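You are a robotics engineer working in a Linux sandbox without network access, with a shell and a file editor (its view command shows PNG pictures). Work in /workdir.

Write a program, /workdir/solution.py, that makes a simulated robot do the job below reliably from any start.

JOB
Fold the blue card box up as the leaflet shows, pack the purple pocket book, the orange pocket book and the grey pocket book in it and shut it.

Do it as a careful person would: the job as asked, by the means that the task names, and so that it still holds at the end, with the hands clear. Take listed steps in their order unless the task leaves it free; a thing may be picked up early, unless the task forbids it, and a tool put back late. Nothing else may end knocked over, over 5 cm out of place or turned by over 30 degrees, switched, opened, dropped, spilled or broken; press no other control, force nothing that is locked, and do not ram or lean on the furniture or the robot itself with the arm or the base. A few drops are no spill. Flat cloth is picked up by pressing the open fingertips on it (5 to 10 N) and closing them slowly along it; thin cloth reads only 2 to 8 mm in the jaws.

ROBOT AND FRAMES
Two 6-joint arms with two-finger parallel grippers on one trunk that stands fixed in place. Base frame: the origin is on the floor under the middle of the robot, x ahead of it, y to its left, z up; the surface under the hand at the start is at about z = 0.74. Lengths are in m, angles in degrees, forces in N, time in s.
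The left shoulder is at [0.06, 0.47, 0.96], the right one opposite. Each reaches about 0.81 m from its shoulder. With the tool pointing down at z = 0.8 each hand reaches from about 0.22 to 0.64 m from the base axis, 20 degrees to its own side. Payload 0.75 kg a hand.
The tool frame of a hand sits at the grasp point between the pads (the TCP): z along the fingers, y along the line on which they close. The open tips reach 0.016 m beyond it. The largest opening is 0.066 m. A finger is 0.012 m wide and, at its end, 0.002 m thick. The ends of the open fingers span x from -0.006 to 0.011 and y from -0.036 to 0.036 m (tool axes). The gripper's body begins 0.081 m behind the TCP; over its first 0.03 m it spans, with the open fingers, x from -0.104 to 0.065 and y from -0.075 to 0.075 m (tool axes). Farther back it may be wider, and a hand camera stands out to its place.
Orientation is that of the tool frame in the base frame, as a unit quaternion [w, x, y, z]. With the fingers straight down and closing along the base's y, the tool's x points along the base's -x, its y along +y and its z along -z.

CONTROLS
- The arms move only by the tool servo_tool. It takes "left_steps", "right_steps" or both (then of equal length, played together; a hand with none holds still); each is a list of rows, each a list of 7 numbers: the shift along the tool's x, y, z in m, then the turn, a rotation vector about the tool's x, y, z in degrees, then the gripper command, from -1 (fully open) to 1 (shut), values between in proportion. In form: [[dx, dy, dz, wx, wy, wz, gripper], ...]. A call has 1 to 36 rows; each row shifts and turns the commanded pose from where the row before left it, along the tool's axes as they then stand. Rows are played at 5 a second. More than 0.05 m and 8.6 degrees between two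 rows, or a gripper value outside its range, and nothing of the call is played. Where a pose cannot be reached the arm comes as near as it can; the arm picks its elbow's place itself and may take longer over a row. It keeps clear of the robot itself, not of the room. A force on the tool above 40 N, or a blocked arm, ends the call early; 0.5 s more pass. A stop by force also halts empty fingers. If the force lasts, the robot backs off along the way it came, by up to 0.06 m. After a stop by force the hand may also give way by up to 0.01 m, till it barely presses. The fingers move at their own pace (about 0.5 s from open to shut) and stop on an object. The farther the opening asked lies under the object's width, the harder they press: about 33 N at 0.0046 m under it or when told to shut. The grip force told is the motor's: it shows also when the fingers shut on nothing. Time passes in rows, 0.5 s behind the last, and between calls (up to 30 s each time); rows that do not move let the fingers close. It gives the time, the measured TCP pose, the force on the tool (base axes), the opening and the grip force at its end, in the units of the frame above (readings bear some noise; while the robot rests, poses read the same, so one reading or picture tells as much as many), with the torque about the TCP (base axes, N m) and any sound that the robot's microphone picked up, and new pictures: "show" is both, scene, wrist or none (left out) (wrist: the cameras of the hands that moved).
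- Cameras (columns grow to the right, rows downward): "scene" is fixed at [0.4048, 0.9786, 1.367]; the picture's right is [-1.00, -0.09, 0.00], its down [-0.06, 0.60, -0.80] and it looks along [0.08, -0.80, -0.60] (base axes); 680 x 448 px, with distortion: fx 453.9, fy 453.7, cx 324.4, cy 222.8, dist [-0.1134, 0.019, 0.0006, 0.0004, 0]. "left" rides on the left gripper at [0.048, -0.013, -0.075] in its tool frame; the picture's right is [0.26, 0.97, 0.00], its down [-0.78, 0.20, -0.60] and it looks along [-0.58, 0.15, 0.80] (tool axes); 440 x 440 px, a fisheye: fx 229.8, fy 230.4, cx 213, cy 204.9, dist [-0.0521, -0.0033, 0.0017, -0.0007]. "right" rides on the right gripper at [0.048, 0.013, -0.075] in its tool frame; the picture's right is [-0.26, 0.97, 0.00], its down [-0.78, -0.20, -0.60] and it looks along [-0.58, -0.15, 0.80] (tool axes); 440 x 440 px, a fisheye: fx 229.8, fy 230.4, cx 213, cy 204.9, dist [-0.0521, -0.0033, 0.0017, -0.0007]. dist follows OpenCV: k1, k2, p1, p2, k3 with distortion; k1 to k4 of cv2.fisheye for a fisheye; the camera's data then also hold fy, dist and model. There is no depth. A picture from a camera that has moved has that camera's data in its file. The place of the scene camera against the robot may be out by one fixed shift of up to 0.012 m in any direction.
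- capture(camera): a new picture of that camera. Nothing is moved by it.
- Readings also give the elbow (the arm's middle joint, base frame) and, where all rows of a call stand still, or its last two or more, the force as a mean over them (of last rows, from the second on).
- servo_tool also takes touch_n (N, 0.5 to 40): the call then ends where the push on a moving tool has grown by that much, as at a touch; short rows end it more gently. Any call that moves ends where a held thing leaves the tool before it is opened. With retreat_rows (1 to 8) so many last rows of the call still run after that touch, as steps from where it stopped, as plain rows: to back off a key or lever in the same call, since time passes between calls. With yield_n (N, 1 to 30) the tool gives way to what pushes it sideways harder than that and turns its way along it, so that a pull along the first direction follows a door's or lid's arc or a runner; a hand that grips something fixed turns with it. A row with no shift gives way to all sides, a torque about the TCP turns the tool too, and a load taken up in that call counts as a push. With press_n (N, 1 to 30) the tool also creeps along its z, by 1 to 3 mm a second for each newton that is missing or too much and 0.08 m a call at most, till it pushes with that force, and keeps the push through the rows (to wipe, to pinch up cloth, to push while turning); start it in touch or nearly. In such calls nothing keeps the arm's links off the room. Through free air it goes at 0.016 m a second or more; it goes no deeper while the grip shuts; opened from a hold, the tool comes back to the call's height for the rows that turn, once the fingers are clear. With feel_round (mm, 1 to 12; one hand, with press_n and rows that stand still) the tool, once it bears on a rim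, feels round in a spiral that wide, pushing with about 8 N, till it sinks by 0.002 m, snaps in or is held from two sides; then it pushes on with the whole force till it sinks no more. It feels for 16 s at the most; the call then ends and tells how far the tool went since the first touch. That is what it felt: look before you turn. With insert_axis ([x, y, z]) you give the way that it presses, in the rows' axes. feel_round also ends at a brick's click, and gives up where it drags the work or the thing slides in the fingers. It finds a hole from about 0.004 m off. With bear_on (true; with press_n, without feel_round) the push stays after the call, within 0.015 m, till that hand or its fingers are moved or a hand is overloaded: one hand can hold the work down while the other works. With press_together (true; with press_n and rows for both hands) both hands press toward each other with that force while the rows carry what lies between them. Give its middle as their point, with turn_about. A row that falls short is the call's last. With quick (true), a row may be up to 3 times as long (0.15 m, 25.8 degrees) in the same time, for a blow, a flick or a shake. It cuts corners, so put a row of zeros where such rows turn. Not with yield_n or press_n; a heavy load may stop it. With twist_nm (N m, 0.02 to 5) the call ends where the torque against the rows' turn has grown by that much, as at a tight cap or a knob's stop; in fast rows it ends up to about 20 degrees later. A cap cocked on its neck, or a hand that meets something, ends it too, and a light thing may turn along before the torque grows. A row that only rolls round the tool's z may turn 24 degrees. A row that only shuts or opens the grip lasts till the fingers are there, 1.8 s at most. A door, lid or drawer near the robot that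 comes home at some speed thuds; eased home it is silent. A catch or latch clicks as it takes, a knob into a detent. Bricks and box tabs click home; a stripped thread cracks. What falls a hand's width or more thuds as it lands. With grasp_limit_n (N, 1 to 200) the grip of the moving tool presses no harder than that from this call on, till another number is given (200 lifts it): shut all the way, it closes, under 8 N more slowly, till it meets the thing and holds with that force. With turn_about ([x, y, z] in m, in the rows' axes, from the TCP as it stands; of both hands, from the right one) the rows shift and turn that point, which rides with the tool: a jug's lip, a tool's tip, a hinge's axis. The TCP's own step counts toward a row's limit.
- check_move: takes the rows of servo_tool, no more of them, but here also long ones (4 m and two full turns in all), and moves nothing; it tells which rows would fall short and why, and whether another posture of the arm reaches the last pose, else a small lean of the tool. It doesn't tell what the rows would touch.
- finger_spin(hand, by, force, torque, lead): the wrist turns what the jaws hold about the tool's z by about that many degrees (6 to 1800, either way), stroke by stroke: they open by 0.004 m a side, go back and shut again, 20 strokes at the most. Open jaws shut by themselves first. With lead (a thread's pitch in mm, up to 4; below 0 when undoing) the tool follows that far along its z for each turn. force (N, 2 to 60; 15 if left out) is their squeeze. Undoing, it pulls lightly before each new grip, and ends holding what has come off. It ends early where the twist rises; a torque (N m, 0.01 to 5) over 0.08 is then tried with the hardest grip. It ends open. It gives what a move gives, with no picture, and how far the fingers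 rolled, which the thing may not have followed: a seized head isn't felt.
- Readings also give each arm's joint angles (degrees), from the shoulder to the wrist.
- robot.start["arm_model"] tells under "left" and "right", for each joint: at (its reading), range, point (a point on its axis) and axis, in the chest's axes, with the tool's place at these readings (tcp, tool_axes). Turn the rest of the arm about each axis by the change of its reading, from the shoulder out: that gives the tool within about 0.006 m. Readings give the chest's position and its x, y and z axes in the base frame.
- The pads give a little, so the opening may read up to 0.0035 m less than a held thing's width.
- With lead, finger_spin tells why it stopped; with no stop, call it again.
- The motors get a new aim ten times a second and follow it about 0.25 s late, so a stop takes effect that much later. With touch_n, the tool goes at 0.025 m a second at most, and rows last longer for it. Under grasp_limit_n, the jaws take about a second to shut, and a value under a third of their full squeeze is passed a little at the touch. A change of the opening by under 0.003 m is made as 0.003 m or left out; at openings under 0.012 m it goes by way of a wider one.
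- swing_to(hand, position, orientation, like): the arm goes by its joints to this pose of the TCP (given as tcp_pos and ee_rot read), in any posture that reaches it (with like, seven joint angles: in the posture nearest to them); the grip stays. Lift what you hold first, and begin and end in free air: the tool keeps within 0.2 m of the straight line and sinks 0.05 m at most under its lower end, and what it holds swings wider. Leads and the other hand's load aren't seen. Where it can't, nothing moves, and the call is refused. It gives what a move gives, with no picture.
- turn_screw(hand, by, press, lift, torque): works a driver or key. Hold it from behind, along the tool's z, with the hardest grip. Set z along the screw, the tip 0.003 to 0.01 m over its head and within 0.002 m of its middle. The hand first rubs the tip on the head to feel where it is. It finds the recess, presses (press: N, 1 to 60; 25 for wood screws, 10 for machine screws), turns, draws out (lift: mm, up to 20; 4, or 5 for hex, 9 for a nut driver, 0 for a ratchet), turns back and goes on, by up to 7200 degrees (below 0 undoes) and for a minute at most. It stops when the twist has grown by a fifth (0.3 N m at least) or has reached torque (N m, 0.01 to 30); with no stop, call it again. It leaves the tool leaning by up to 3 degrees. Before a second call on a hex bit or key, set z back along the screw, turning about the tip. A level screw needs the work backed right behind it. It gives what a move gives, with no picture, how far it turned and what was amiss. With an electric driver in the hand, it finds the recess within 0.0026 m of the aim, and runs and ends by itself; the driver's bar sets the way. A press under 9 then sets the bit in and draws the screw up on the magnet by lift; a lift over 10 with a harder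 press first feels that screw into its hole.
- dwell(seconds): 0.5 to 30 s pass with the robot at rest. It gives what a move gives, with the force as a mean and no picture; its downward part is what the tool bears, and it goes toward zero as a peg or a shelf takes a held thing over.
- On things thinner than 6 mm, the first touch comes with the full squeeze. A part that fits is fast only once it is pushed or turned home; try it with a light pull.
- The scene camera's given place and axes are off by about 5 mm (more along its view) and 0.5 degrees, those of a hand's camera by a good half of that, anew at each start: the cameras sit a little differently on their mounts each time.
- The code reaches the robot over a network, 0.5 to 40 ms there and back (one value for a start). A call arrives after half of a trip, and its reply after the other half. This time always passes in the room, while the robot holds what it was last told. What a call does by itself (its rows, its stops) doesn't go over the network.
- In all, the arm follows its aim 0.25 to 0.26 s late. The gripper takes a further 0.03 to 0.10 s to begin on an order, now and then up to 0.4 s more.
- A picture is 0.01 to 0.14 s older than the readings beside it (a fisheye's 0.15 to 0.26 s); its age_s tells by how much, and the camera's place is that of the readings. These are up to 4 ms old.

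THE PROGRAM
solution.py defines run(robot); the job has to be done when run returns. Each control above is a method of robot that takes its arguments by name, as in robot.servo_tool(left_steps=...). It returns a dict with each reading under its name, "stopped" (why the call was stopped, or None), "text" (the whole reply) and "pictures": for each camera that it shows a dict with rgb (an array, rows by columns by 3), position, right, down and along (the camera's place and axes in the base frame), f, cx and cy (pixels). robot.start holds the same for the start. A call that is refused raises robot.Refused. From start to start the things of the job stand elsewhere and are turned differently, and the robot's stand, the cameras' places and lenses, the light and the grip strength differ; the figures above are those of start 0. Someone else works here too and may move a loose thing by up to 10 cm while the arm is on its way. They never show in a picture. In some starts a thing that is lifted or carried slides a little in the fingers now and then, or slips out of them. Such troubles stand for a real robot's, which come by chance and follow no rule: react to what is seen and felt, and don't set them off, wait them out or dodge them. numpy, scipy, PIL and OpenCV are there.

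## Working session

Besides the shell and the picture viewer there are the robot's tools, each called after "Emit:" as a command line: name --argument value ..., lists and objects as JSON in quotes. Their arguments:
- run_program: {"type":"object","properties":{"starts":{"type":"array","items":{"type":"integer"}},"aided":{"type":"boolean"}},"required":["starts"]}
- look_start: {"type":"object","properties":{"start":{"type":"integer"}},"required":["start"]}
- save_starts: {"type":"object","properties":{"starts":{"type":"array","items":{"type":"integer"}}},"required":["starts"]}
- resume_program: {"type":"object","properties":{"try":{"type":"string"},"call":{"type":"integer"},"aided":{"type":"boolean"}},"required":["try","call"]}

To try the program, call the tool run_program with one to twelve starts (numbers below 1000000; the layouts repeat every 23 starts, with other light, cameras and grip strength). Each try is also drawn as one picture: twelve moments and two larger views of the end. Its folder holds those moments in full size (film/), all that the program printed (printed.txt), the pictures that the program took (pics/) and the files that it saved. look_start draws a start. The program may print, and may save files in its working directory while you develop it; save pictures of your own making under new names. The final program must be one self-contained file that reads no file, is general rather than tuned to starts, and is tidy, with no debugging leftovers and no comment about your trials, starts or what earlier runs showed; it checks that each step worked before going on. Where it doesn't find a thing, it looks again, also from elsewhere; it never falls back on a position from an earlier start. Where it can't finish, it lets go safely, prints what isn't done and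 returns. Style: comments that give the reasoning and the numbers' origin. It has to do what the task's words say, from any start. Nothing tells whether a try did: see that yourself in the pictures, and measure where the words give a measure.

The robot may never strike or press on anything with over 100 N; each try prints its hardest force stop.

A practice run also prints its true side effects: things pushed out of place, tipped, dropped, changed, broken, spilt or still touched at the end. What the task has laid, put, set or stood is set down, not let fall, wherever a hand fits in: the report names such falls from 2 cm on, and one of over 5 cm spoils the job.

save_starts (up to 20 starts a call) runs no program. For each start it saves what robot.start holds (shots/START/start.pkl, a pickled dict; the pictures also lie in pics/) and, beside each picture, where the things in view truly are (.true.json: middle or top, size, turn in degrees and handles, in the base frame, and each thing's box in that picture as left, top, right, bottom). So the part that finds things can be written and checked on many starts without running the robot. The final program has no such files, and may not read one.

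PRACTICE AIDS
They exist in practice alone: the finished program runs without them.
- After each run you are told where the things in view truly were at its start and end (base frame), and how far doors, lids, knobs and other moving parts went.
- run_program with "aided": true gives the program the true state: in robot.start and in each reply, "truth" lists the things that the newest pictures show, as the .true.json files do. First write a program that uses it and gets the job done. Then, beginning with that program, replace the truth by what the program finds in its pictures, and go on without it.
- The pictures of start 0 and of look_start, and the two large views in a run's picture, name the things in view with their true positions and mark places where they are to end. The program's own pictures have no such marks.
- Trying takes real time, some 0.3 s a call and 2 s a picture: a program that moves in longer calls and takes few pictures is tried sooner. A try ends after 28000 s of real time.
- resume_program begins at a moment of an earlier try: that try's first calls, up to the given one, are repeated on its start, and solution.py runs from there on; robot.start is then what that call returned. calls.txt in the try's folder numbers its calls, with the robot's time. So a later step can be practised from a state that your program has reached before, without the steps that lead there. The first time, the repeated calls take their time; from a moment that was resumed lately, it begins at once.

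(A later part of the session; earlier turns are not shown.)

```bash
cd /workdir && cp v/final_d.py solution.py; cut -c1-200 runs/107_start139/out.txt | grep -vE "^\s*rep|tuck" | head -150; cat runs/106_start139/calls.txt | awk 'NR%1==0' | sed -n '600,760p' | cut -c1-140
```

```text
#19 left 8 12 0.9 [-0.   -0.18  0.34  0.94  0.45 -1.79] [ 47.87 -12.17 -74.52]
#37 right 8 1 0.6 [-0.01 -0.18  0.34  0.12  1.07  0.84] [ 47.52  11.15 -74.58]
#37 turns [ 0.25 -0.19] 0.1876768099478988
#65 purple 0.98 [634.  90.] err [-5. -1.] 0
#70 orange 0.67 [548.  -6.] err [-5. -2.] -1
#73 grey 0.99 [ 324. -136.] err [-4.  0.] 1
#73 checkpoint found
#86 over 0.3
#86 met -0.8 tips [-17.3   3.3   4. ] [48.3  3.  -2. ] open 65.9 0.1 F [ 2. -6. -4.]  | box [0.404, 0.323, 0.742] -99 tilt 0
#94 left side -1.7 o=65.5 O=63.1 tips [-17.5   3.9   0.8] [33.4  3.5 19.7] open 54.4 0.1 F [ 6.  6. 23.]  | box [0.404, 0.322, 0.741] -98 tilt 0
#95 left side top 45 d=17 O=57.1 tips [-17.2   3.8   2. ] [15.4  3.3 33.5] open 45.4 0.1 F [ 5.  5. 13.]  | box [0.404, 0.322, 0.741] -98 tilt 0
#102 see 0.99 132 err [ 1.3 -4.1] -0.1   | box [0.404, 0.321, 0.742] -99 tilt 0
#111 over -0.0
#111 met -0.8 tips [-17.3   0.2   3.6] [48.3  0.4 -2.3] open 65.9 0.1 F [ 1. -6. -5.]  | box [0.404, 0.314, 0.742] -98 tilt 0
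#118 left side -2.0 o=65.2 O=62.8 tips [-17.2   1.5   0.9] [34.4  2.  20.3] open 55.1 0.2 F [ 5.  4. 22.]  | box [0.403, 0.312, 0.741] -97 tilt 0
#119 left side top 45 d=17 O=57.0 tips [-17.3   3.5   1.9] [14.   3.1 32.2] open 43.6 0.0 F [ 3.  5. 12.]  | box [0.402, 0.313, 0.741] -97 tilt 0
#126 see 0.99 131 err [ 1.5 -4.5] -0.0 ls+2  | box [0.402, 0.312, 0.742] -97 tilt 0
#134 over -0.0
#134 met -0.9 tips [-17.4   0.8   3.3] [48.3  0.8 -2.4] open 65.9 0.1 F [ 2. -5. -3.]  | box [0.403, 0.305, 0.742] -97 tilt 0
#141 left side -2.0 o=65.5 O=63.1 tips [-16.7   1.9   0.8] [41.2  2.4 22.7] open 61.9 7.3 F [ 7.  8. 26.] LS=31.1 | box [0.403, 0.304, 0.741] -97 tilt 0
#142 left side top 45 d=17 O=57.1 tips [-13.5   1.9   2.2] [18.5  1.8 33.2] open 44.6 0.1 F [ 4.  5. 14.] LS=15.6 | box [0.402, 0.304, 0.741] -97 tilt 0
#149 see 0.99 125 err [ 0.1 -4.7] -0.3  LS=15.6 | box [0.402, 0.301, 0.741] -96 tilt 0
#158 left side top 45 d=14 O=50.3 tips [-8.   0.4  2.5] [22.5  0.6 32.5] open 42.8 5.8 F [ 6.  6. 16.] LS=61.1 | box [0.402, 0.294, 0.741] -96 tilt 0
#166 see 0.99 121 err [-0.1 -4.5] -0.2  LS=31.2 | box [0.401, 0.289, 0.742] -96 tilt 0
#177 left side top 45 d=19 O=40.1 tips [-14.5   4.2   1.8] [ 6.4  4.2 22.5] open 29.5 0.1 F [ 6.  9. 18.] LS=95.4 | box [0.399, 0.28, 0.741] -95 tilt 0
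#178 closed g=146 end=12.5 tips [-17.5   2.6   1.6] [-10.4   2.5   8.7] open 10.1 0.0 F [ 6.  7. 24.] LS=121.1 | box [0.4, 0.277, 0.741] -95 tilt 0
#186 see 0.99 189 err [ 0.7 -4.3] -0.3  LS=70.1 | box [0.4, 0.274, 0.742] -96 tilt 0
#194 left side top 35 d=43 O=33.5 tips [-39.8   0.3   1.4] [-1.7  0.3 27.9] open 46.4 0.0 F [ 8.  6. 21.] LS=106.8 | box [0.399, 0.276, 0.741] -96 tilt 0
#195 closed g=163 end=15.0 tips [-36.7  -0.2   2.6] [-19.5   0.   15. ] open 21.2 9.7 F [10.  6. 24.] LS=142.9 LFE=-11.9 LBE=-12 | box [0.399, 0.275, 0.741] -96 tilt 0
#203 see 0.97 172 err [ 1.  -3.7] -0.2 lfe-20 lbe-20 LS=87.7 LFE=-12 LBE=-12.2 | box [0.399, 0.268, 0.742] -96 tilt 0
#210 left side top 35 d=46 O=36.2 tips [-44.9   0.5   1.6] [-5.   0.4 29.3] open 48.6 0.0 F [ 6.  6. 21.] LS=109.3 LFE=-12 LBE=-12.2 | box [0.399, 0.269, 0.741] -96 tilt 0
#211 closed g=167 end=12.9 tips [-40.2  -0.1   1.7] [-24.1   0.1  13.4] open 19.8 9.2 F [ 9.  8. 26.] LS=151.8 LFE=-45.3 LBE=-45.2 | box [0.399, 0.269, 0.741] -96 tilt 0
#219 see 0.98 210 err [ 0.7 -4.2] -0.3 lfe+7 lbe+8 LS=94.2 LFE=-39.4 LBE=-39.5 | box [0.4, 0.261, 0.742] -96 tilt 0
#219 checkpoint left side
#229 over 0.2
#229 met -0.1 tips [48.3 -0.7 -1.4] [-17.3  -0.8   4.8] open 65.9 0.1 F [ 7.  6. -2.] LS=94.2 | box [0.401, 0.267, 0.741] -96 tilt 0
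#237 right side -1.7 o=65.2 O=62.8 tips [30.9 -3.8 20.1] [-20.1  -3.4   1.1] open 54.4 0.0 F [ 8.  5. 21.] LS=94 RS=2.4 | box [0.4, 0.272, 0.741] -97 tilt 0
#238 right side top 45 d=17 O=57.0 tips [13.1 -2.4 34. ] [-19.7  -2.8   2.2] open 45.7 0.1 F [ 1.  1. 20.] LS=94 RS=2.4 | box [0.4, 0.272, 0.741] -97 tilt 0
#245 see 0.98 228 err [ 1.4 -3.4] -0.2  LS=94 RS=2.4 | box [0.401, 0.272, 0.742] -97 tilt 0
#255 over 0.1
#255 met -0.1 tips [48.3  0.5 -1.5] [-17.3   0.3   4.3] open 65.9 0.0 F [ 6.  5. -2.] LS=94 RS=2.6 | box [0.402, 0.277, 0.742] -97 tilt 0
#259 right side -2.9 o=64.4 O=62.1 tips [38.8 -3.4 22.6] [-18.1  -2.8   1.2] open 60.8 8.8 F [ 7.  4. 23.] LS=93.9 RS=33.6 | box [0.401, 0.282, 0.741] -98 tilt 0
#260 right side top 45 d=16 O=56.6 tips [23.7 -3.3 37.7] [-11.9  -3.2   2.5] open 50.0 5.6 F [ 7.  5. 18.] LS=93.8 RS=56.5 | box [0.402, 0.284, 0.741] -98 tilt 0
#268 see 0.98 220 err [ 0.8 -3.3] -0.4 rs-2 LS=93.8 RS=28.7 | box [0.403, 0.288, 0.742] -98 tilt 0
#278 right side top 45 d=17 O=44.5 tips [ 7.  -3.4 23.7] [-15.3  -3.3   2.2] open 31.0 0.0 F [ 5.  5. 12.] LS=93.7 RS=101.2 LBE=-39.4 | box [0.401, 0.294, 0.741] -99 tilt 0
#279 closed g=144 end=12.5 tips [-8.4 -5.1  9.4] [-15.8  -5.1   2.1] open 10.4 0.2 F [ 6.  2. 20.] LS=93.7 RS=126.5 LBE=-39.4 | box [0.401, 0.295, 0.741] -99 tilt 0
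#287 see 0.98 188 err [ 0.7 -3.5] -0.4 lfe+7 lbe+7 LS=93.7 RS=73.5 LFE=-39.4 LBE=-39.4 | box [0.401, 0.298, 0.742] -99 tilt 0
#296 right side top 35 d=45 O=35.2 tips [-5.8 -1.5 27.7] [-44.2  -1.    1.7] open 46.4 0.1 F [ 3.  2. 20.] LS=93.7 RS=110.9 LBE=-39.4 | box [0.4, 0.3, 0.741] -99 tilt 0
#297 closed g=163 end=15.7 tips [-21.5  -1.2  15.8] [-39.4  -1.3   3.1] open 22.0 9.3 F [ 8. -2. 22.] LS=93.6 RS=144.3 RFE=-15 LBE=-39.4 RBE=-15.1 | box [0.4, 0.3, 0.741] -99 tilt 0
#305 see 0.98 181 err [ 0.8 -3.4] -0.4 lfe+7 rfe-18 lbe+7 rbe-18 LS=93.6 RS=88.2 LFE=-39.3 RFE=-14 LBE=-39.4 RBE=-14.3 | box [0.401, 0.305, 0.742] -99 tilt 0
#313 right side top 35 d=46 O=36.2 tips [-5.6 -1.2 28.7] [-45.4  -0.6   1.5] open 48.2 0.0 F [ 5.  3. 20.] LS=93.6 RS=111.8 RFE=-14 LBE=-39.4 RBE=-14.3 | box [0.401, 0.305, 0.741] -100 tilt 0
#314 closed g=167 end=13.1 tips [-26.   -1.6  14.7] [-41.6  -1.5   3.7] open 19.1 10.5 F [ 8.  1. 23.] LS=93.6 RS=149.8 RFE=-31.2 LBE=-39.4 RBE=-31.5 | box [0.401, 0.308, 0.741] -100 tilt 0
#322 see 0.99 181 err [ 1.2 -3.1] -0.3 lfe+7 rfe+5 lbe+7 rbe+5 LS=93.5 RS=93.7 LFE=-39.3 RFE=-37.1 LBE=-39.4 RBE=-37.1 | box [0.401, 0.314, 0.742] -100 tilt 0
#322 checkpoint right side
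#322 checkpoint sides
#325 see 0.99 217 err [ 1.8 -3. ] -0.3 lfe+7 lbe+7 rbe+5 LS=93.5 RS=93.7 LFE=-39.3 RFE=-37.1 LBE=-39.4 RBE=-37.1 | box [0.401, 0.314, 0.742] -100 tilt 0
#330 right front ear grip tips [133.7 -94.5  31.5] [132.3 -95.6  31.5] open 1.8 33.5 F [1. 1. 3.] LS=93.5 RS=92.5 LFE=-39.3 RFE=-38 RBE=-37.1 | box [0.401, 0.314, 0.742] -100 tilt 0
#332 turned tips [ 88.2 -21.6  33.6] [ 89.7 -20.7  33.4] open 1.8 33.5 F [-2. -4.  2.] LS=93.5 RS=84.9 LFE=-39.3 RFE=150.2 RBE=-37.1 BW=1.2 | box [0.401, 0.312, 0.743] -100 tilt 1
#334 back tips [ 65.1 -61.8  32.9] [ 65.1 -60.   32.9] open 1.8 33.3 F [ 3.  4. -4.] LS=93.5 RS=88.4 LFE=-39.3 RFE=90.9 LBE=-39.4 RBE=-37.1 | box [0.4, 0.312, 0.743] -100 tilt 1
#335 in tips [ 62.6 -61.6  28. ] [ 62.7 -59.8  28. ] open 1.8 33.1 F [ 4.  5. -1.] LS=93.5 RS=92 LFE=-39.3 RFE=91.1 LBE=-39.4 RBE=-37.1 | box [0.4, 0.314, 0.742] -100 tilt 0
#340 see 0.99 187 err [ 2.4 -4.6] 0.1 lfe+7 lbe+7 rbe+5 LS=93.5 RS=91.9 LFE=-39.3 RFE=91 LBE=-39.4 RBE=-37.1 | box [0.4, 0.314, 0.742] -100 tilt 0
#340 right front ear 91
#343 see 0.99 160 err [ 2.4 -3.5] -0.0 lbe+7 LS=93.5 RS=91.9 RFE=91 LBE=-39.4 RBE=-37.1 | box [0.4, 0.314, 0.742] -100 tilt 0
#343 slide [412.71 362.06] -130
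#358 see 0.98 200 err [ 2.6 -2.4] -0.5 lfe+7 rfe+3 lbe+7 LS=94.4 RS=91.9 LFE=-39.3 RFE=87.7 LBE=-39.4 RBE=-37.1 | box [0.416, 0.361, 0.742] -129 tilt 0
#364 right back ear grip tips [130.6  89.6  31.7] [129.2  90.8  31.7] open 1.8 33.2 F [0. 1. 3.] RS=91.2 RFE=87.6 LBE=-39.4 RBE=-38.4 | box [0.415, 0.361, 0.742] -129 tilt 0
#366 turned tips [89.9 27.2 33.8] [91.8 26.1 33.5] open 2.2 32.9 F [-0.  6.  2.] LS=94.2 RS=84.8 RFE=87.6 LBE=-39.4 RBE=150.7 FW=1.1 BW=-0.6 | box [0.414, 0.363, 0.743] -128 tilt 1
#368 back tips [69.5 61.5 33.5] [69.5 59.7 33.5] open 1.8 33.0 F [ 2. -7.  5.] LS=94.1 RS=85.7 RFE=87.6 LBE=-39.4 RBE=89.6 FW=1 | box [0.415, 0.363, 0.742] -128 tilt 0
#369 in tips [66.  62.6 29.2] [66.  60.8 29.2] open 1.8 32.6 F [ 2. -7.  6.] LS=94.1 RS=92 RFE=87.6 LBE=-39.4 RBE=88.9 FW=1 | box [0.416, 0.363, 0.741] -128 tilt 0
#375 see 0.99 241 err [ 3.  -2.5] -0.1 rfe+3 lbe+7 LS=94.1 RS=91.9 RFE=87.6 LBE=-39.4 RBE=88.2 FW=1 | box [0.416, 0.363, 0.742] -128 tilt 0
#375 right back ear 88
#378 see 0.99 168 err [ 3.1 -2.8] -0.0 lfe+7 rfe+3 LS=94.1 RS=91.9 LFE=-39.3 RFE=87.6 LBE=-39.4 RBE=88.2 FW=1 | box [0.416, 0.363, 0.742] -128 tilt 0
#378 slide [396.67 326.48] -98
#392 see 0.99 201 err [ 0.5 -3.6] -0.4 lfe+7 rfe+3 LS=94.4 RS=91.9 LFE=-39.3 RFE=87.6 LBE=-39.4 RBE=88.1 FW=0.8 | box [0.399, 0.326, 0.742] -98 tilt 0
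#400 left back ear grip tips [-130.2   89.8   33.2] [-131.6   88.7   33.2] open 1.8 33.1 F [-0.  1.  3.] LS=92.2 RS=91.9 LFE=-39.3 LBE=-39.4 RBE=88 FW=0.7 | box [0.398, 0.327, 0.742] -98 tilt 0
#402 turned tips [-91.9  24.1  32.9] [-90.   25.2  33.2] open 2.2 33.2 F [-0.  6.  0.] LS=84.2 LFE=-39.3 RFE=87.6 LBE=151.1 RBE=88 FW=0.9 | box [0.397, 0.329, 0.742] -99 tilt 0
#404 back tips [-70.9  57.9  34.6] [-70.8  59.7  34.6] open 1.8 33.0 F [-1. -7.  5.] LS=85.1 RS=91.9 LFE=-38.2 RFE=87.6 LBE=89.8 RBE=88 FW=0.9 | box [0.397, 0.329, 0.742] -99 tilt 0
#405 in tips [-66.2  58.7  29.6] [-66.2  60.5  29.7] open 1.8 33.4 F [-1. -5.  3.] LS=92.1 RS=91.9 LFE=-38.2 RFE=87.6 LBE=89.6 RBE=88 FW=0.9 | box [0.397, 0.329, 0.741] -99 tilt 0
#411 see 0.98 227 err [ 1.4 -3.8] -0.1 lfe+6 rfe+3 LS=92.1 RS=91.9 LFE=-38.2 RFE=87.6 LBE=89.6 RBE=88 FW=0.9 | box [0.397, 0.329, 0.742] -99 tilt 0
#411 left back ear 90
#414 see 0.98 185 err [ 1.9 -4.1] -0.1 lfe-5 rfe+3 LS=92.1 RS=91.9 LFE=-38.2 RFE=87.6 LBE=89.6 RBE=88 FW=0.9 | box [0.397, 0.329, 0.742] -99 tilt 0
#418 left front ear grip tips [-134.4  -91.9   32.6] [-135.7  -90.7   32.6] open 1.8 32.4 F [-0.  1.  3.] LS=91.3 RS=91.9 LFE=-42.1 RFE=87.6 LBE=88.1 RBE=88 FW=0.9 | box [0.397, 0.329, 0.742] -99 tilt
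#420 turned tips [-88.4 -20.5  33.9] [-86.5 -21.6  34.1] open 2.2 33.0 F [ 0. -7.  6.] LS=87.2 RS=91.9 LFE=150.4 RFE=87.6 LBE=88.1 RBE=88 FW=0.9 BW=1 | box [0.4, 0.33, 0.743] -98 tilt 1
#422 back tips [-64.4 -59.2  32.2] [-64.4 -61.   32.2] open 1.8 33.3 F [-0.  6. -2.] LS=89.5 RS=91.9 LFE=89.7 RFE=87.6 LBE=88.1 RBE=88 FW=0.9 | box [0.399, 0.331, 0.742] -97 tilt 0
#423 in tips [-62.9 -58.5  29.9] [-62.8 -60.3  29.9] open 1.8 33.0 F [-2. -5. 12.] LS=92 RS=91.9 LFE=90 RFE=87.6 LBE=88.1 RBE=88 FW=0.9 | box [0.399, 0.33, 0.742] -97 tilt 0
#428 see 0.99 108 err [ 0.2 -3.6] -0.3 rfe+3 lbe+2 LS=91.9 RS=91.9 LFE=90 RFE=87.6 LBE=88.1 RBE=88 FW=0.9 | box [0.399, 0.33, 0.742] -97 tilt 0
#428 left front ear 89
#428 checkpoint ears
#428 slide [427.2  301.18] -75
#439 see 0.99 158 err [-0.3 -4.3] -0.2 rfe+4 lbe+2 LS=91.9 RS=91.9 LFE=90 RFE=87.5 LBE=88.1 RBE=87.9 FW=0.6 | box [0.428, 0.301, 0.742] -76 tilt 0
#447 over 0.8
#447 met -0.6 tips [53.2 -1.1 -1.3] [-12.4  -0.8   4.7] open 65.9 0.1 F [ 3. -4.  2.] LS=91.9 RS=91.9 LFE=90 RFE=87.5 LBE=88 RBE=87.9 | box [0.433, 0.302, 0.742] -76 tilt 0
#451 wall top -2.9 o=59.4 O=58.0 tips [49.3  0.3 20.9] [-5.   0.4  0.7] open 58.0 5.0 F [13. -5. 24.] LS=91.9 RS=91.9 LFE=87.8 RFE=87.5 LBE=88 RBE=87.9 WT=14.2 IW=13.5 | box [0.438, 0.302, 0.742] -76 
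#452 wall top top 45 d=6 O=55.6 tips [35.3  0.2 38.9] [-1.9  0.5  1.7] open 52.6 6.3 F [11. -6. 24.] LS=91.9 RS=91.9 LFE=87.7 RFE=87.5 LBE=88 RBE=87.9 WT=37.5 IW=14.4 | box [0.439, 0.302, 0.742] -76 t
#460 see 0.99 205 err [ 0.5 -5.2] -0.1 rfe+4 lbe+2 LS=91.9 RS=91.9 LFE=87.7 RFE=87.4 LBE=87.9 RBE=87.8 WT=16.4 IW=-1.2 | box [0.443, 0.306, 0.742] -75 tilt 0
#467 over 2.4
#467 met -0.4 tips [53.2 -1.   0.5] [-12.4  -1.    6.4] open 65.9 0.0 F [ 3. -4.  2.] LS=91.9 RS=91.9 LFE=87.7 RFE=87.4 LBE=87.9 RBE=87.8 WT=16.4 IW=-1.1 | box [0.445, 0.306, 0.742] -75 tilt 0
#471 wall top -2.9 o=58.0 O=56.8 tips [47.5 -0.4 20.3] [-4.4 -0.7  0.8] open 55.4 0.0 F [11. -4. 21.] LS=91.9 RS=91.9 LFE=87.7 RFE=87.4 LBE=87.9 RBE=87.8 WT=35.3 IW=9.3 | box [0.452, 0.306, 0.742] -74
#472 wall top top 45 d=5 O=54.7 tips [33.2 -0.7 37. ] [-2.1 -0.5  2.1] open 49.7 8.0 F [10. -6. 23.] LS=91.9 RS=91.9 LFE=87.7 RFE=87.4 LBE=87.9 RBE=87.8 WT=58.6 IW=12.7 | box [0.452, 0.306, 0.742] -74
#479 see 0.99 204 err [ 0.2 -5. ] -0.1 rfe+4 lbe+2 LS=91.9 RS=91.9 LFE=87.7 RFE=87.4 LBE=87.9 RBE=87.8 WT=26.7 | box [0.455, 0.308, 0.742] -74 tilt 0
#488 wall top top 45 d=13 O=49.0 tips [16.   0.5 26.5] [-8.6  0.6  2.2] open 34.6 0.0 F [ 8. -4. 14.] LS=91.9 RS=91.9 LFE=87.6 RFE=87.4 LBE=87.9 RBE=87.8 WT=85 IW=12.2 | box [0.454, 0.308, 0.742] -74 
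#489 closed g=139 end=12.5 tips [-2.4  0.5  8.5] [-9.2  0.5  1.6] open 9.7 0.1 F [10. -6. 24.] LS=91.9 RS=91.9 LFE=87.6 RFE=87.4 LBE=87.9 RBE=87.8 WT=121.7 IW=5.3 | box [0.454, 0.308, 0.742] -74 tilt 
#497 see 0.99 213 err [-0.2 -4.4] -0.1 rfe+4 lbe+2 LS=91.9 RS=91.9 LFE=87.6 RFE=87.4 LBE=87.9 RBE=87.8 WT=67.2 IW=1.5 | box [0.458, 0.309, 0.742] -74 tilt 0
#507 wall top top 35 d=36 O=28.1 tips [-0.7 -0.5 24.4] [-33.4  -0.7   1.3] open 40.0 0.0 F [14. -7. 25.] LS=91.9 RS=91.9 LFE=87.5 RFE=87.4 LBE=87.8 RBE=87.8 WT=104.1 IW=4.4 | box [0.458, 0.309, 0.742]
#508 closed g=143 end=22.4 tips [-15.9  -0.6  13.8] [-33.2  -0.7   1.5] open 21.2 0.0 F [11. -6. 21.] LS=91.9 RS=91.9 LFE=87.5 RFE=87.4 LBE=87.8 RBE=87.8 WT=134.5 IW=7.2 | box [0.458, 0.309, 0.742] -7
#516 see 0.99 212 err [-0.2 -3.8] -0.1 rfe+4 lbe+2 LS=91.9 RS=91.9 LFE=87.5 RFE=87.4 LBE=87.8 RBE=87.8 WT=79.1 IW=1.5 | box [0.46, 0.31, 0.742] -74 tilt 0
#527 wall top top 35 d=36 O=28.1 tips [-2.3  0.3 24.5] [-35.4   0.3   1.4] open 40.3 0.1 F [11. -7. 23.] LS=91.9 RS=91.9 LFE=87.5 RFE=87.4 LBE=87.8 RBE=87.7 WT=107.4 IW=3.4 | box [0.459, 0.31, 0.742] 
#528 closed g=146 end=21.1 tips [-18.1   0.1  13.1] [-34.3   0.    1.6] open 19.8 0.1 F [11. -7. 20.] LS=91.9 RS=91.9 LFE=88.2 RFE=88.2 LBE=87.8 RBE=87.7 WT=142 IW=6.7 | box [0.459, 0.31, 0.742] -74 t
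#536 see 0.99 220 err [-0.3 -4.1] -0.2 rfe+3 lbe+2 LS=91.9 RS=91.9 LFE=87.7 RFE=87.7 LBE=87.8 RBE=87.7 WT=84.3 IW=1.5 | box [0.461, 0.31, 0.742] -74 tilt 0
#544 over 1.1
#544 met -0.7 tips [48.1  0.8 -1.1] [-17.5   0.6   5.1] open 65.9 0.1 F [ 4. -3.  2.] LS=91.9 RS=91.9 LFE=87.7 RFE=87.6 LBE=87.8 RBE=87.7 WT=84.3 IW=1.5 | box [0.47, 0.313, 0.742] -74 tilt 0
#551 front wall -2.0 o=64.4 O=62.1 tips [38.   1.9 22.5] [-18.9   1.7   1.1] open 60.8 7.3 F [13. -5. 25.] LS=91.8 RS=91.8 LFE=87.9 RFE=87.9 LBE=87.8 RBE=87.7 FW=28.2 WT=91.4 IW=1.5 | box [0.475, 0.31
#552 front wall top 45 d=16 O=56.5 tips [21.3  1.4 40.5] [-17.7   1.5   2.1] open 54.7 6.5 F [12. -6. 24.] LS=91.8 RS=91.8 LFE=88.7 RFE=88.7 LBE=87.8 RBE=87.7 FW=57.2 WT=91.5 IW=1.5 | box [0.475, 0.31
#560 see 0.99 229 err [-0.3 -4.8] -0.3 rfe+3 lbe+2 fw+3 LS=91.8 RS=91.8 LFE=88 RFE=87.9 LBE=87.7 RBE=87.7 FW=29.6 WT=84.9 IW=1.5 | box [0.475, 0.314, 0.742] -74 tilt 0
#567 front wall top 45 d=5 O=39.8 tips [22.4  0.6 28.1] [-3.6  0.8  2.2] open 36.7 5.4 F [13. -6. 21.] LS=91.8 RS=91.7 LFE=89.3 RFE=89.3 LBE=87.7 RBE=87.6 FW=78.4 WT=84.8 IW=1.5 | box [0.477, 0.314, 0
#575 see 0.99 217 err [-0.6 -4.1] -0.2 rfe+3 lbe+2 LS=91.8 RS=91.7 LFE=88.3 RFE=88.3 LBE=87.7 RBE=87.6 FW=42.1 WT=84.7 IW=1.4 | box [0.478, 0.314, 0.742] -74 tilt 0
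#587 front wall top 35 d=5 O=35.1 tips [21.5 -0.5 18.2] [-2.7 -0.5  1.3] open 29.5 0.1 F [12. -6. 20.] LS=91.8 RS=91.7 LFE=89.4 RFE=89.4 LBE=87.6 RBE=87.6 FW=83 WT=80.7 IW=0.9 | box [0.48, 0.314, 0.74
#588 closed g=95 end=26.7 tips [16.9  0.1 16.2] [-4.   0.   1.5] open 25.6 0.2 F [13. -7. 23.] LS=91.8 RS=91.7 LFE=89.6 RFE=89.6 LBE=87.6 RBE=87.6 FW=89 WT=73.9 | box [0.481, 0.314, 0.741] -73 tilt 0
#596 see 0.99 220 err [-0.9 -4.8] -0.2 rfe+2 lbe+2 LS=91.8 RS=91.7 LFE=88.5 RFE=88.5 LBE=87.6 RBE=87.6 FW=50.2 WT=72.8 | box [0.483, 0.315, 0.742] -73 tilt 0
#596 checkpoint front
#599 purple 0.94 [637.  88.] err [-4. -1.] 0
#606 carry left gap 53.3 h 40 1 tilt [  0. -35.]
#620 purple 0.92 [ 400. -101.] err [-4. -1.] 0
#623 see 0.99 200 err [-0.6 -4.2] -0.2 rfe+2 lbe+2 LS=91.8 RS=91.7 LFE=88.5 RFE=88.5 LBE=87.6 RBE=87.6 FW=50.2 WT=72.8 | box [0.483, 0.315, 0.742] -73 tilt 0
#623 slide [370.49 183.78] -88
#636 see 0.99 186 err [ 0.5 -3.7] -0.1 rfe+2 lbe+2 LS=91.9 RS=91.7 LFE=88.6 RFE=88.5 LBE=87.6 RBE=87.6 FW=50.1 WT=72.8 | box [0.38, 0.185, 0.742] -87 tilt 0
#648 hold tips [89.2 22.4 46.7] [89.2 22.4 46.7] open 0.0 26.2 F [ 7. -6. 22.] RS=92 RFE=88.6 LBE=87.6 RBE=87.6 FW=50.1 WT=72.8 | box [0.381, 0.185, 0.741] -87 tilt 0
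#658 push tips [ 32.8 -65.1  37.4] [33.1  0.8 37.2] open 65.9 0.2 F [-7. -8.  3.] LS=91.9 RS=92 LFE=89.6 RFE=89.6 LBE=87.6 RBE=87.6 FW=89.2 WT=72.8 | box [0.381, 0.186, 0.741] -87 tilt 0
#659 lean tips [ 32.3 -68.6  35.5] [ 32.9 -18.6  78.4] open 65.9 0.0 F [ 1. -3.  2.] LS=91.9 RS=92 LFE=89.4 RFE=89.6 RBE=87.6 FW=81.5 WT=72.7 | box [0.381, 0.186, 0.741] -87 tilt 0
#660 over tips [ 31.3 -67.4  35.8] [ 31.8 -27.1  70.8] open 53.3 0.3 F [ 0. -1.  3.] LS=91.9 RS=91.9 LFE=89.4 RFE=89.5 RBE=87.6 FW=83 WT=72.7 | box [0.382, 0.186, 0.741] -87 tilt 0
#661 wrap tips [ 29.9 -65.9  36.5] [ 30.2 -20.   58.2] open 50.8 0.6 F [-0. -3. -4.] LS=91.9 RS=92 LFE=89.5 RFE=89.5 RBE=87.6 FW=85.3 WT=84.6 IW=0.9 | box [0.382, 0.186, 0.741] -87 tilt 0
#662 wrap tips [ 31.2 -64.8  35.5] [ 31.4 -17.1  40.2] open 47.9 0.6 F [-6. -7.  3.] LS=91.6 RS=91.6 LFE=89.5 RFE=89.5 LBE=87.6 RBE=87.6 FW=87.3 WT=98.1 IW=7.9 | box [0.383, 0.186, 0.741] -87 tilt 0
#663 wrap tips [ 31.  -64.6  24. ] [ 31.  -22.1  23.8] open 42.5 0.9 F [-1. -2.  8.] LS=91.6 RS=91.6 LFE=89.6 RFE=89.6 LBE=87.6 RBE=87.6 FW=88 WT=98.7 IW=30 | box [0.383, 0.186, 0.741] -87 tilt 0
#664 wrap tips [ 30.9 -64.    5. ] [ 31.  -33.    4.9] open 31.0 3.3 F [-0. -0.  2.] LS=91.6 RS=91.6 LFE=89.6 RFE=89.6 RBE=87.6 FW=88.6 WT=98.4 IW=53.5 | box [0.383, 0.186, 0.741] -87 tilt 0
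#666 shut tips [ 32.1 -62.3   5.4] [ 32.1 -41.8   4.3] open 20.5 27.9 F [ 5.  4. -5.] LS=91.6 RS=91.6 LFE=89.6 RFE=89.6 RBE=87.5 FW=88.6 WT=83.8 IW=81.2 BW=0.6 | box [0.384, 0.186, 0.742] -87 tilt 1
#667 shut tips [ 32.9 -61.7   5.4] [ 32.8 -53.4   5.2] open 8.3 26.3 F [ 4.  4. -5.] LS=91.6 RS=91.8 LFE=89.6 RFE=89.6 RBE=87.5 FW=90 WT=70.4 IW=109.7 | box [0.384, 0.186, 0.743] -86 tilt 1
#668 ease tips [ 34.4 -66.7   4.5] [ 34.5 -58.4   4.5] open 8.3 26.7 F [ 6.  4. -4.] LS=91.6 RS=91.8 LFE=89.6 RFE=89.6 RBE=87.5 FW=89.9 WT=70.5 IW=109.6 | box [0.379, 0.183, 0.742] -87 tilt 0
#669 ease tips [ 34.1 -67.    4.3] [ 34.2 -58.7   4.3] open 8.3 20.2 F [ 6.  5. -4.] LS=91.6 RS=91.8 LFE=89.6 RFE=89.6 RBE=87.5 FW=89.9 WT=70.6 IW=109.5 | box [0.379, 0.184, 0.742] -87 tilt 0
#670 ease tips [ 33.8 -67.5   4.3] [ 33.8 -58.9   4.3] open 8.6 14.1 F [ 2.  2. -4.] LS=91.6 RS=91.8 LFE=89.6 RFE=89.6 RBE=87.5 FW=89.9 WT=70.8 IW=109.3 | box [0.379, 0.184, 0.742] -87 tilt 0
#671 ease tips [ 33.4 -67.7   4.3] [ 33.5 -59.1   4.3] open 8.6 10.3 F [ 2.  2. -4.] LS=91.6 RS=91.8 LFE=89.6 RFE=89.6 RBE=87.5 FW=89.9 WT=71 IW=109.1 | box [0.379, 0.184, 0.742] -87 tilt 0
#672 ease tips [ 33.4 -67.9   4.3] [ 33.5 -58.9   4.3] open 9.0 7.2 F [ 3.  2. -4.] LS=91.6 RS=91.8 LFE=89.6 RFE=89.6 RBE=87.5 FW=89.9 WT=71 IW=109.1 | box [0.379, 0.184, 0.742] -87 tilt 0
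#682 see 0.99 193 err [ 1.3 -3.8] -0.0 ls-2 rs-2 lbe+2 wt+2 iw-2 LS=91.6 RS=91.8 LFE=89.6 RFE=89.6 LBE=87.5 RBE=87.5 FW=89.7 WT=70.1 IW=108.1 | box [0.378, 0.184, 0.742] -87 tilt 0
#682 checkpoint rolled
#689 shut tips [-38.8 -66.4   5.1] [-38.8 -58.1   5.1] open 8.3 33.0 F [ 4.  4. -4.] LS=91.6 RS=91.8 LFE=89.6 RFE=89.6 LBE=87.4 RBE=87.4 FW=90 WT=70.1 IW=110 | box [0.377, 0.183, 0.743] -87 tilt 0
#690 ease tips [-39.8 -67.4   3.5] [-39.7 -59.1   3.5] open 8.3 32.9 F [2. 1. 4.] LS=91.6 RS=91.8 LFE=89.6 RFE=89.6 LBE=87.4 RBE=87.4 FW=90 WT=70.5 IW=109.7 | box [0.376, 0.184, 0.742] -87 tilt 0
#691 ease tips [-39.9 -67.6   3.4] [-39.8 -59.    3.4] open 8.6 21.2 F [0. 0. 5.] LS=91.6 RS=91.8 LFE=89.6 RFE=89.6 LBE=87.4 RBE=87.4 FW=90 WT=70.8 IW=109.3 | box [0.376, 0.184, 0.742] -87 tilt 0
#692 ease tips [-39.9 -67.6   3.4] [-39.8 -59.    3.4] open 8.6 13.5 F [-0. -0.  3.] LS=91.6 RS=91.8 LFE=89.6 RFE=89.6 LBE=87.4 RBE=87.4 FW=89.9 WT=71.3 IW=108.9 | box [0.376, 0.184, 0.742] -87 tilt 0
#693 ease tips [-40.  -68.    3.1] [-39.9 -59.    3.1] open 9.0 10.1 F [ 0. -0.  2.] LS=91.6 RS=91.6 LFE=89.6 RFE=89.6 LBE=87.4 RBE=87.4 FW=89.8 WT=74.7 IW=105.6 | box [0.375, 0.184, 0.742] -87 tilt 0
#694 ease tips [-40.2 -68.1   2.7] [-40.2 -59.1   2.6] open 9.0 7.0 F [0. 0. 1.] LS=91.6 RS=91.6 LFE=89.6 RFE=89.6 LBE=87.4 RBE=87.4 FW=89.6 WT=80.2 IW=100.2 | box [0.375, 0.185, 0.742] -87 tilt 0
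#695 SOUND heard: click, click
600 1000.5 s servo_tool
601 1002.0 s servo_tool
602 1002.7 s servo_tool
603 1003.4 s servo_tool
604 1006.3 s servo_tool
605 1010.2 s servo_tool
606 1011.7 s servo_tool
607 1012.4 s servo_tool
608 1013.2 s servo_tool
609 1013.9 s servo_tool
610 1015.2 s servo_tool
611 1015.9 s servo_tool
612 1016.6 s servo_tool
613 1017.3 s servo_tool
614 1018.0 s servo_tool
615 1022.2 s servo_tool
616 1023.3 s servo_tool
617 1024.0 s servo_tool
618 1024.7 s servo_tool
619 1025.4 s servo_tool
620 1026.1 s servo_tool
621 1027.8 s servo_tool
622 1029.6 s servo_tool
623 1031.3 s servo_tool
624 1033.0 s servo_tool
625 1036.3 s servo_tool
626 1038.0 s servo_tool
627 1039.8 s servo_tool
628 1041.5 s servo_tool
629 1043.7 s servo_tool
630 1046.0 s servo_tool
631 1046.9 s servo_tool
632 1048.2 s servo_tool
633 1049.5 s servo_tool
634 1051.4 s servo_tool
635 1053.3 s servo_tool
636 1055.2 s servo_tool
637 1057.2 s servo_tool
638 1059.1 s servo_tool
639 1060.0 s servo_tool
640 1060.9 s servo_tool
641 1062.0 s servo_tool
642 1063.5 s servo_tool
643 1067.7 s servo_tool
644 1069.6 s servo_tool
645 1073.5 s servo_tool
646 1077.8 s servo_tool
647 1078.5 s servo_tool
648 1079.2 s servo_tool
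649 1083.1 s servo_tool
650 1084.5 s servo_tool
651 1085.2 s servo_tool
652 1085.9 s servo_tool
653 1086.6 s servo_tool
654 1087.5 s servo_tool
655 1088.6 s servo_tool
656 1089.7 s servo_tool
657 1090.8 s servo_tool
658 1092.0 s servo_tool
659 1094.5 s dwell
660 1095.7 s servo_tool
661 1097.0 s servo_tool
662 1097.7 s servo_tool
663 1098.4 s servo_tool
664 1102.4 s servo_tool
665 1103.7 s servo_tool
666 1104.5 s servo_tool
667 1105.8 s servo_tool
668 1107.1 s servo_tool
669 1110.2 s servo_tool
670 1111.7 s servo_tool
671 1113.0 s servo_tool
672 1114.0 s servo_tool
673 1115.3 s servo_tool
674 1116.0 s servo_tool
675 1116.7 s servo_tool
676 1119.8 s servo_tool
677 1120.5 s servo_tool
678 1121.2 s servo_tool
679 1122.8 s servo_tool
680 1123.5 s servo_tool
681 1124.2 s servo_tool
682 1126.6 s servo_tool
683 1127.3 s servo_tool
684 1128.0 s servo_tool
685 1129.9 s servo_tool
686 1136.0 s servo_tool
```

```bash
cd /workdir && cat cv1.py; python3 - <<'E'
import cv2,numpy as np
ns=[497,513,533,554,573,599,617,633,646,658,704,720,732,735,738]
import os
T={int(l.split()[0]):l.split()[1] for l in open('runs/106_start139/calls.txt') if l.split()[0].isdigit()}
ims=[]
for n in ns:
    im=cv2.imread(f'runs/106_start139/pics/{n:03d}_left.png'); im=cv2.resize(im,(360,360))
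    cv2.putText(im,str(n),(5,25),0,0.8,(255,255,255),2); ims.append(im)
cv2.imwrite('v/a.png',np.vstack([np.hstack(ims[i:i+5]) for i in (0,5,10)]))
E
cat runs/106_start139/pics/646_left.json | head -50
```

```text
exec(open('L.py').read()); import sys
d='runs/'+sys.argv[1]; LOG=pickle.load(open(d+'/log.pkl','rb')); ims=[]
for c in cams(d,min(map(int,sys.argv[2:]))-1):
    if str(c.n) in sys.argv[2:]:
        box=Box(**[e for e in LOG if e['n']==c.n+1][0]['bench']['box'])
        im=np.ascontiguousarray(c.raw.astype(np.uint8))
        for k in box.corners():
            cv2.polylines(im,[c.project(apply(box.place,k)).astype(np.int32)],True,(255,0,0),1)
        ims.append(im)
sheet(ims,2,scale=1.5)
{"position": [0.4187, 0.1783, 1.0331], "right": [0.0048, 0.9999, 0.0165], "down": [0.7893, -0.0139, 0.6139], "along": [0.614, 0.01, -0.7893], "f": 229.8, "cx": 213.0, "cy": 204.9, "fy": 230.4, "dist": [-0.0521, -0.0033, 0.0017, -0.0007], "model": "fisheye", "age_s": 0.227}
```

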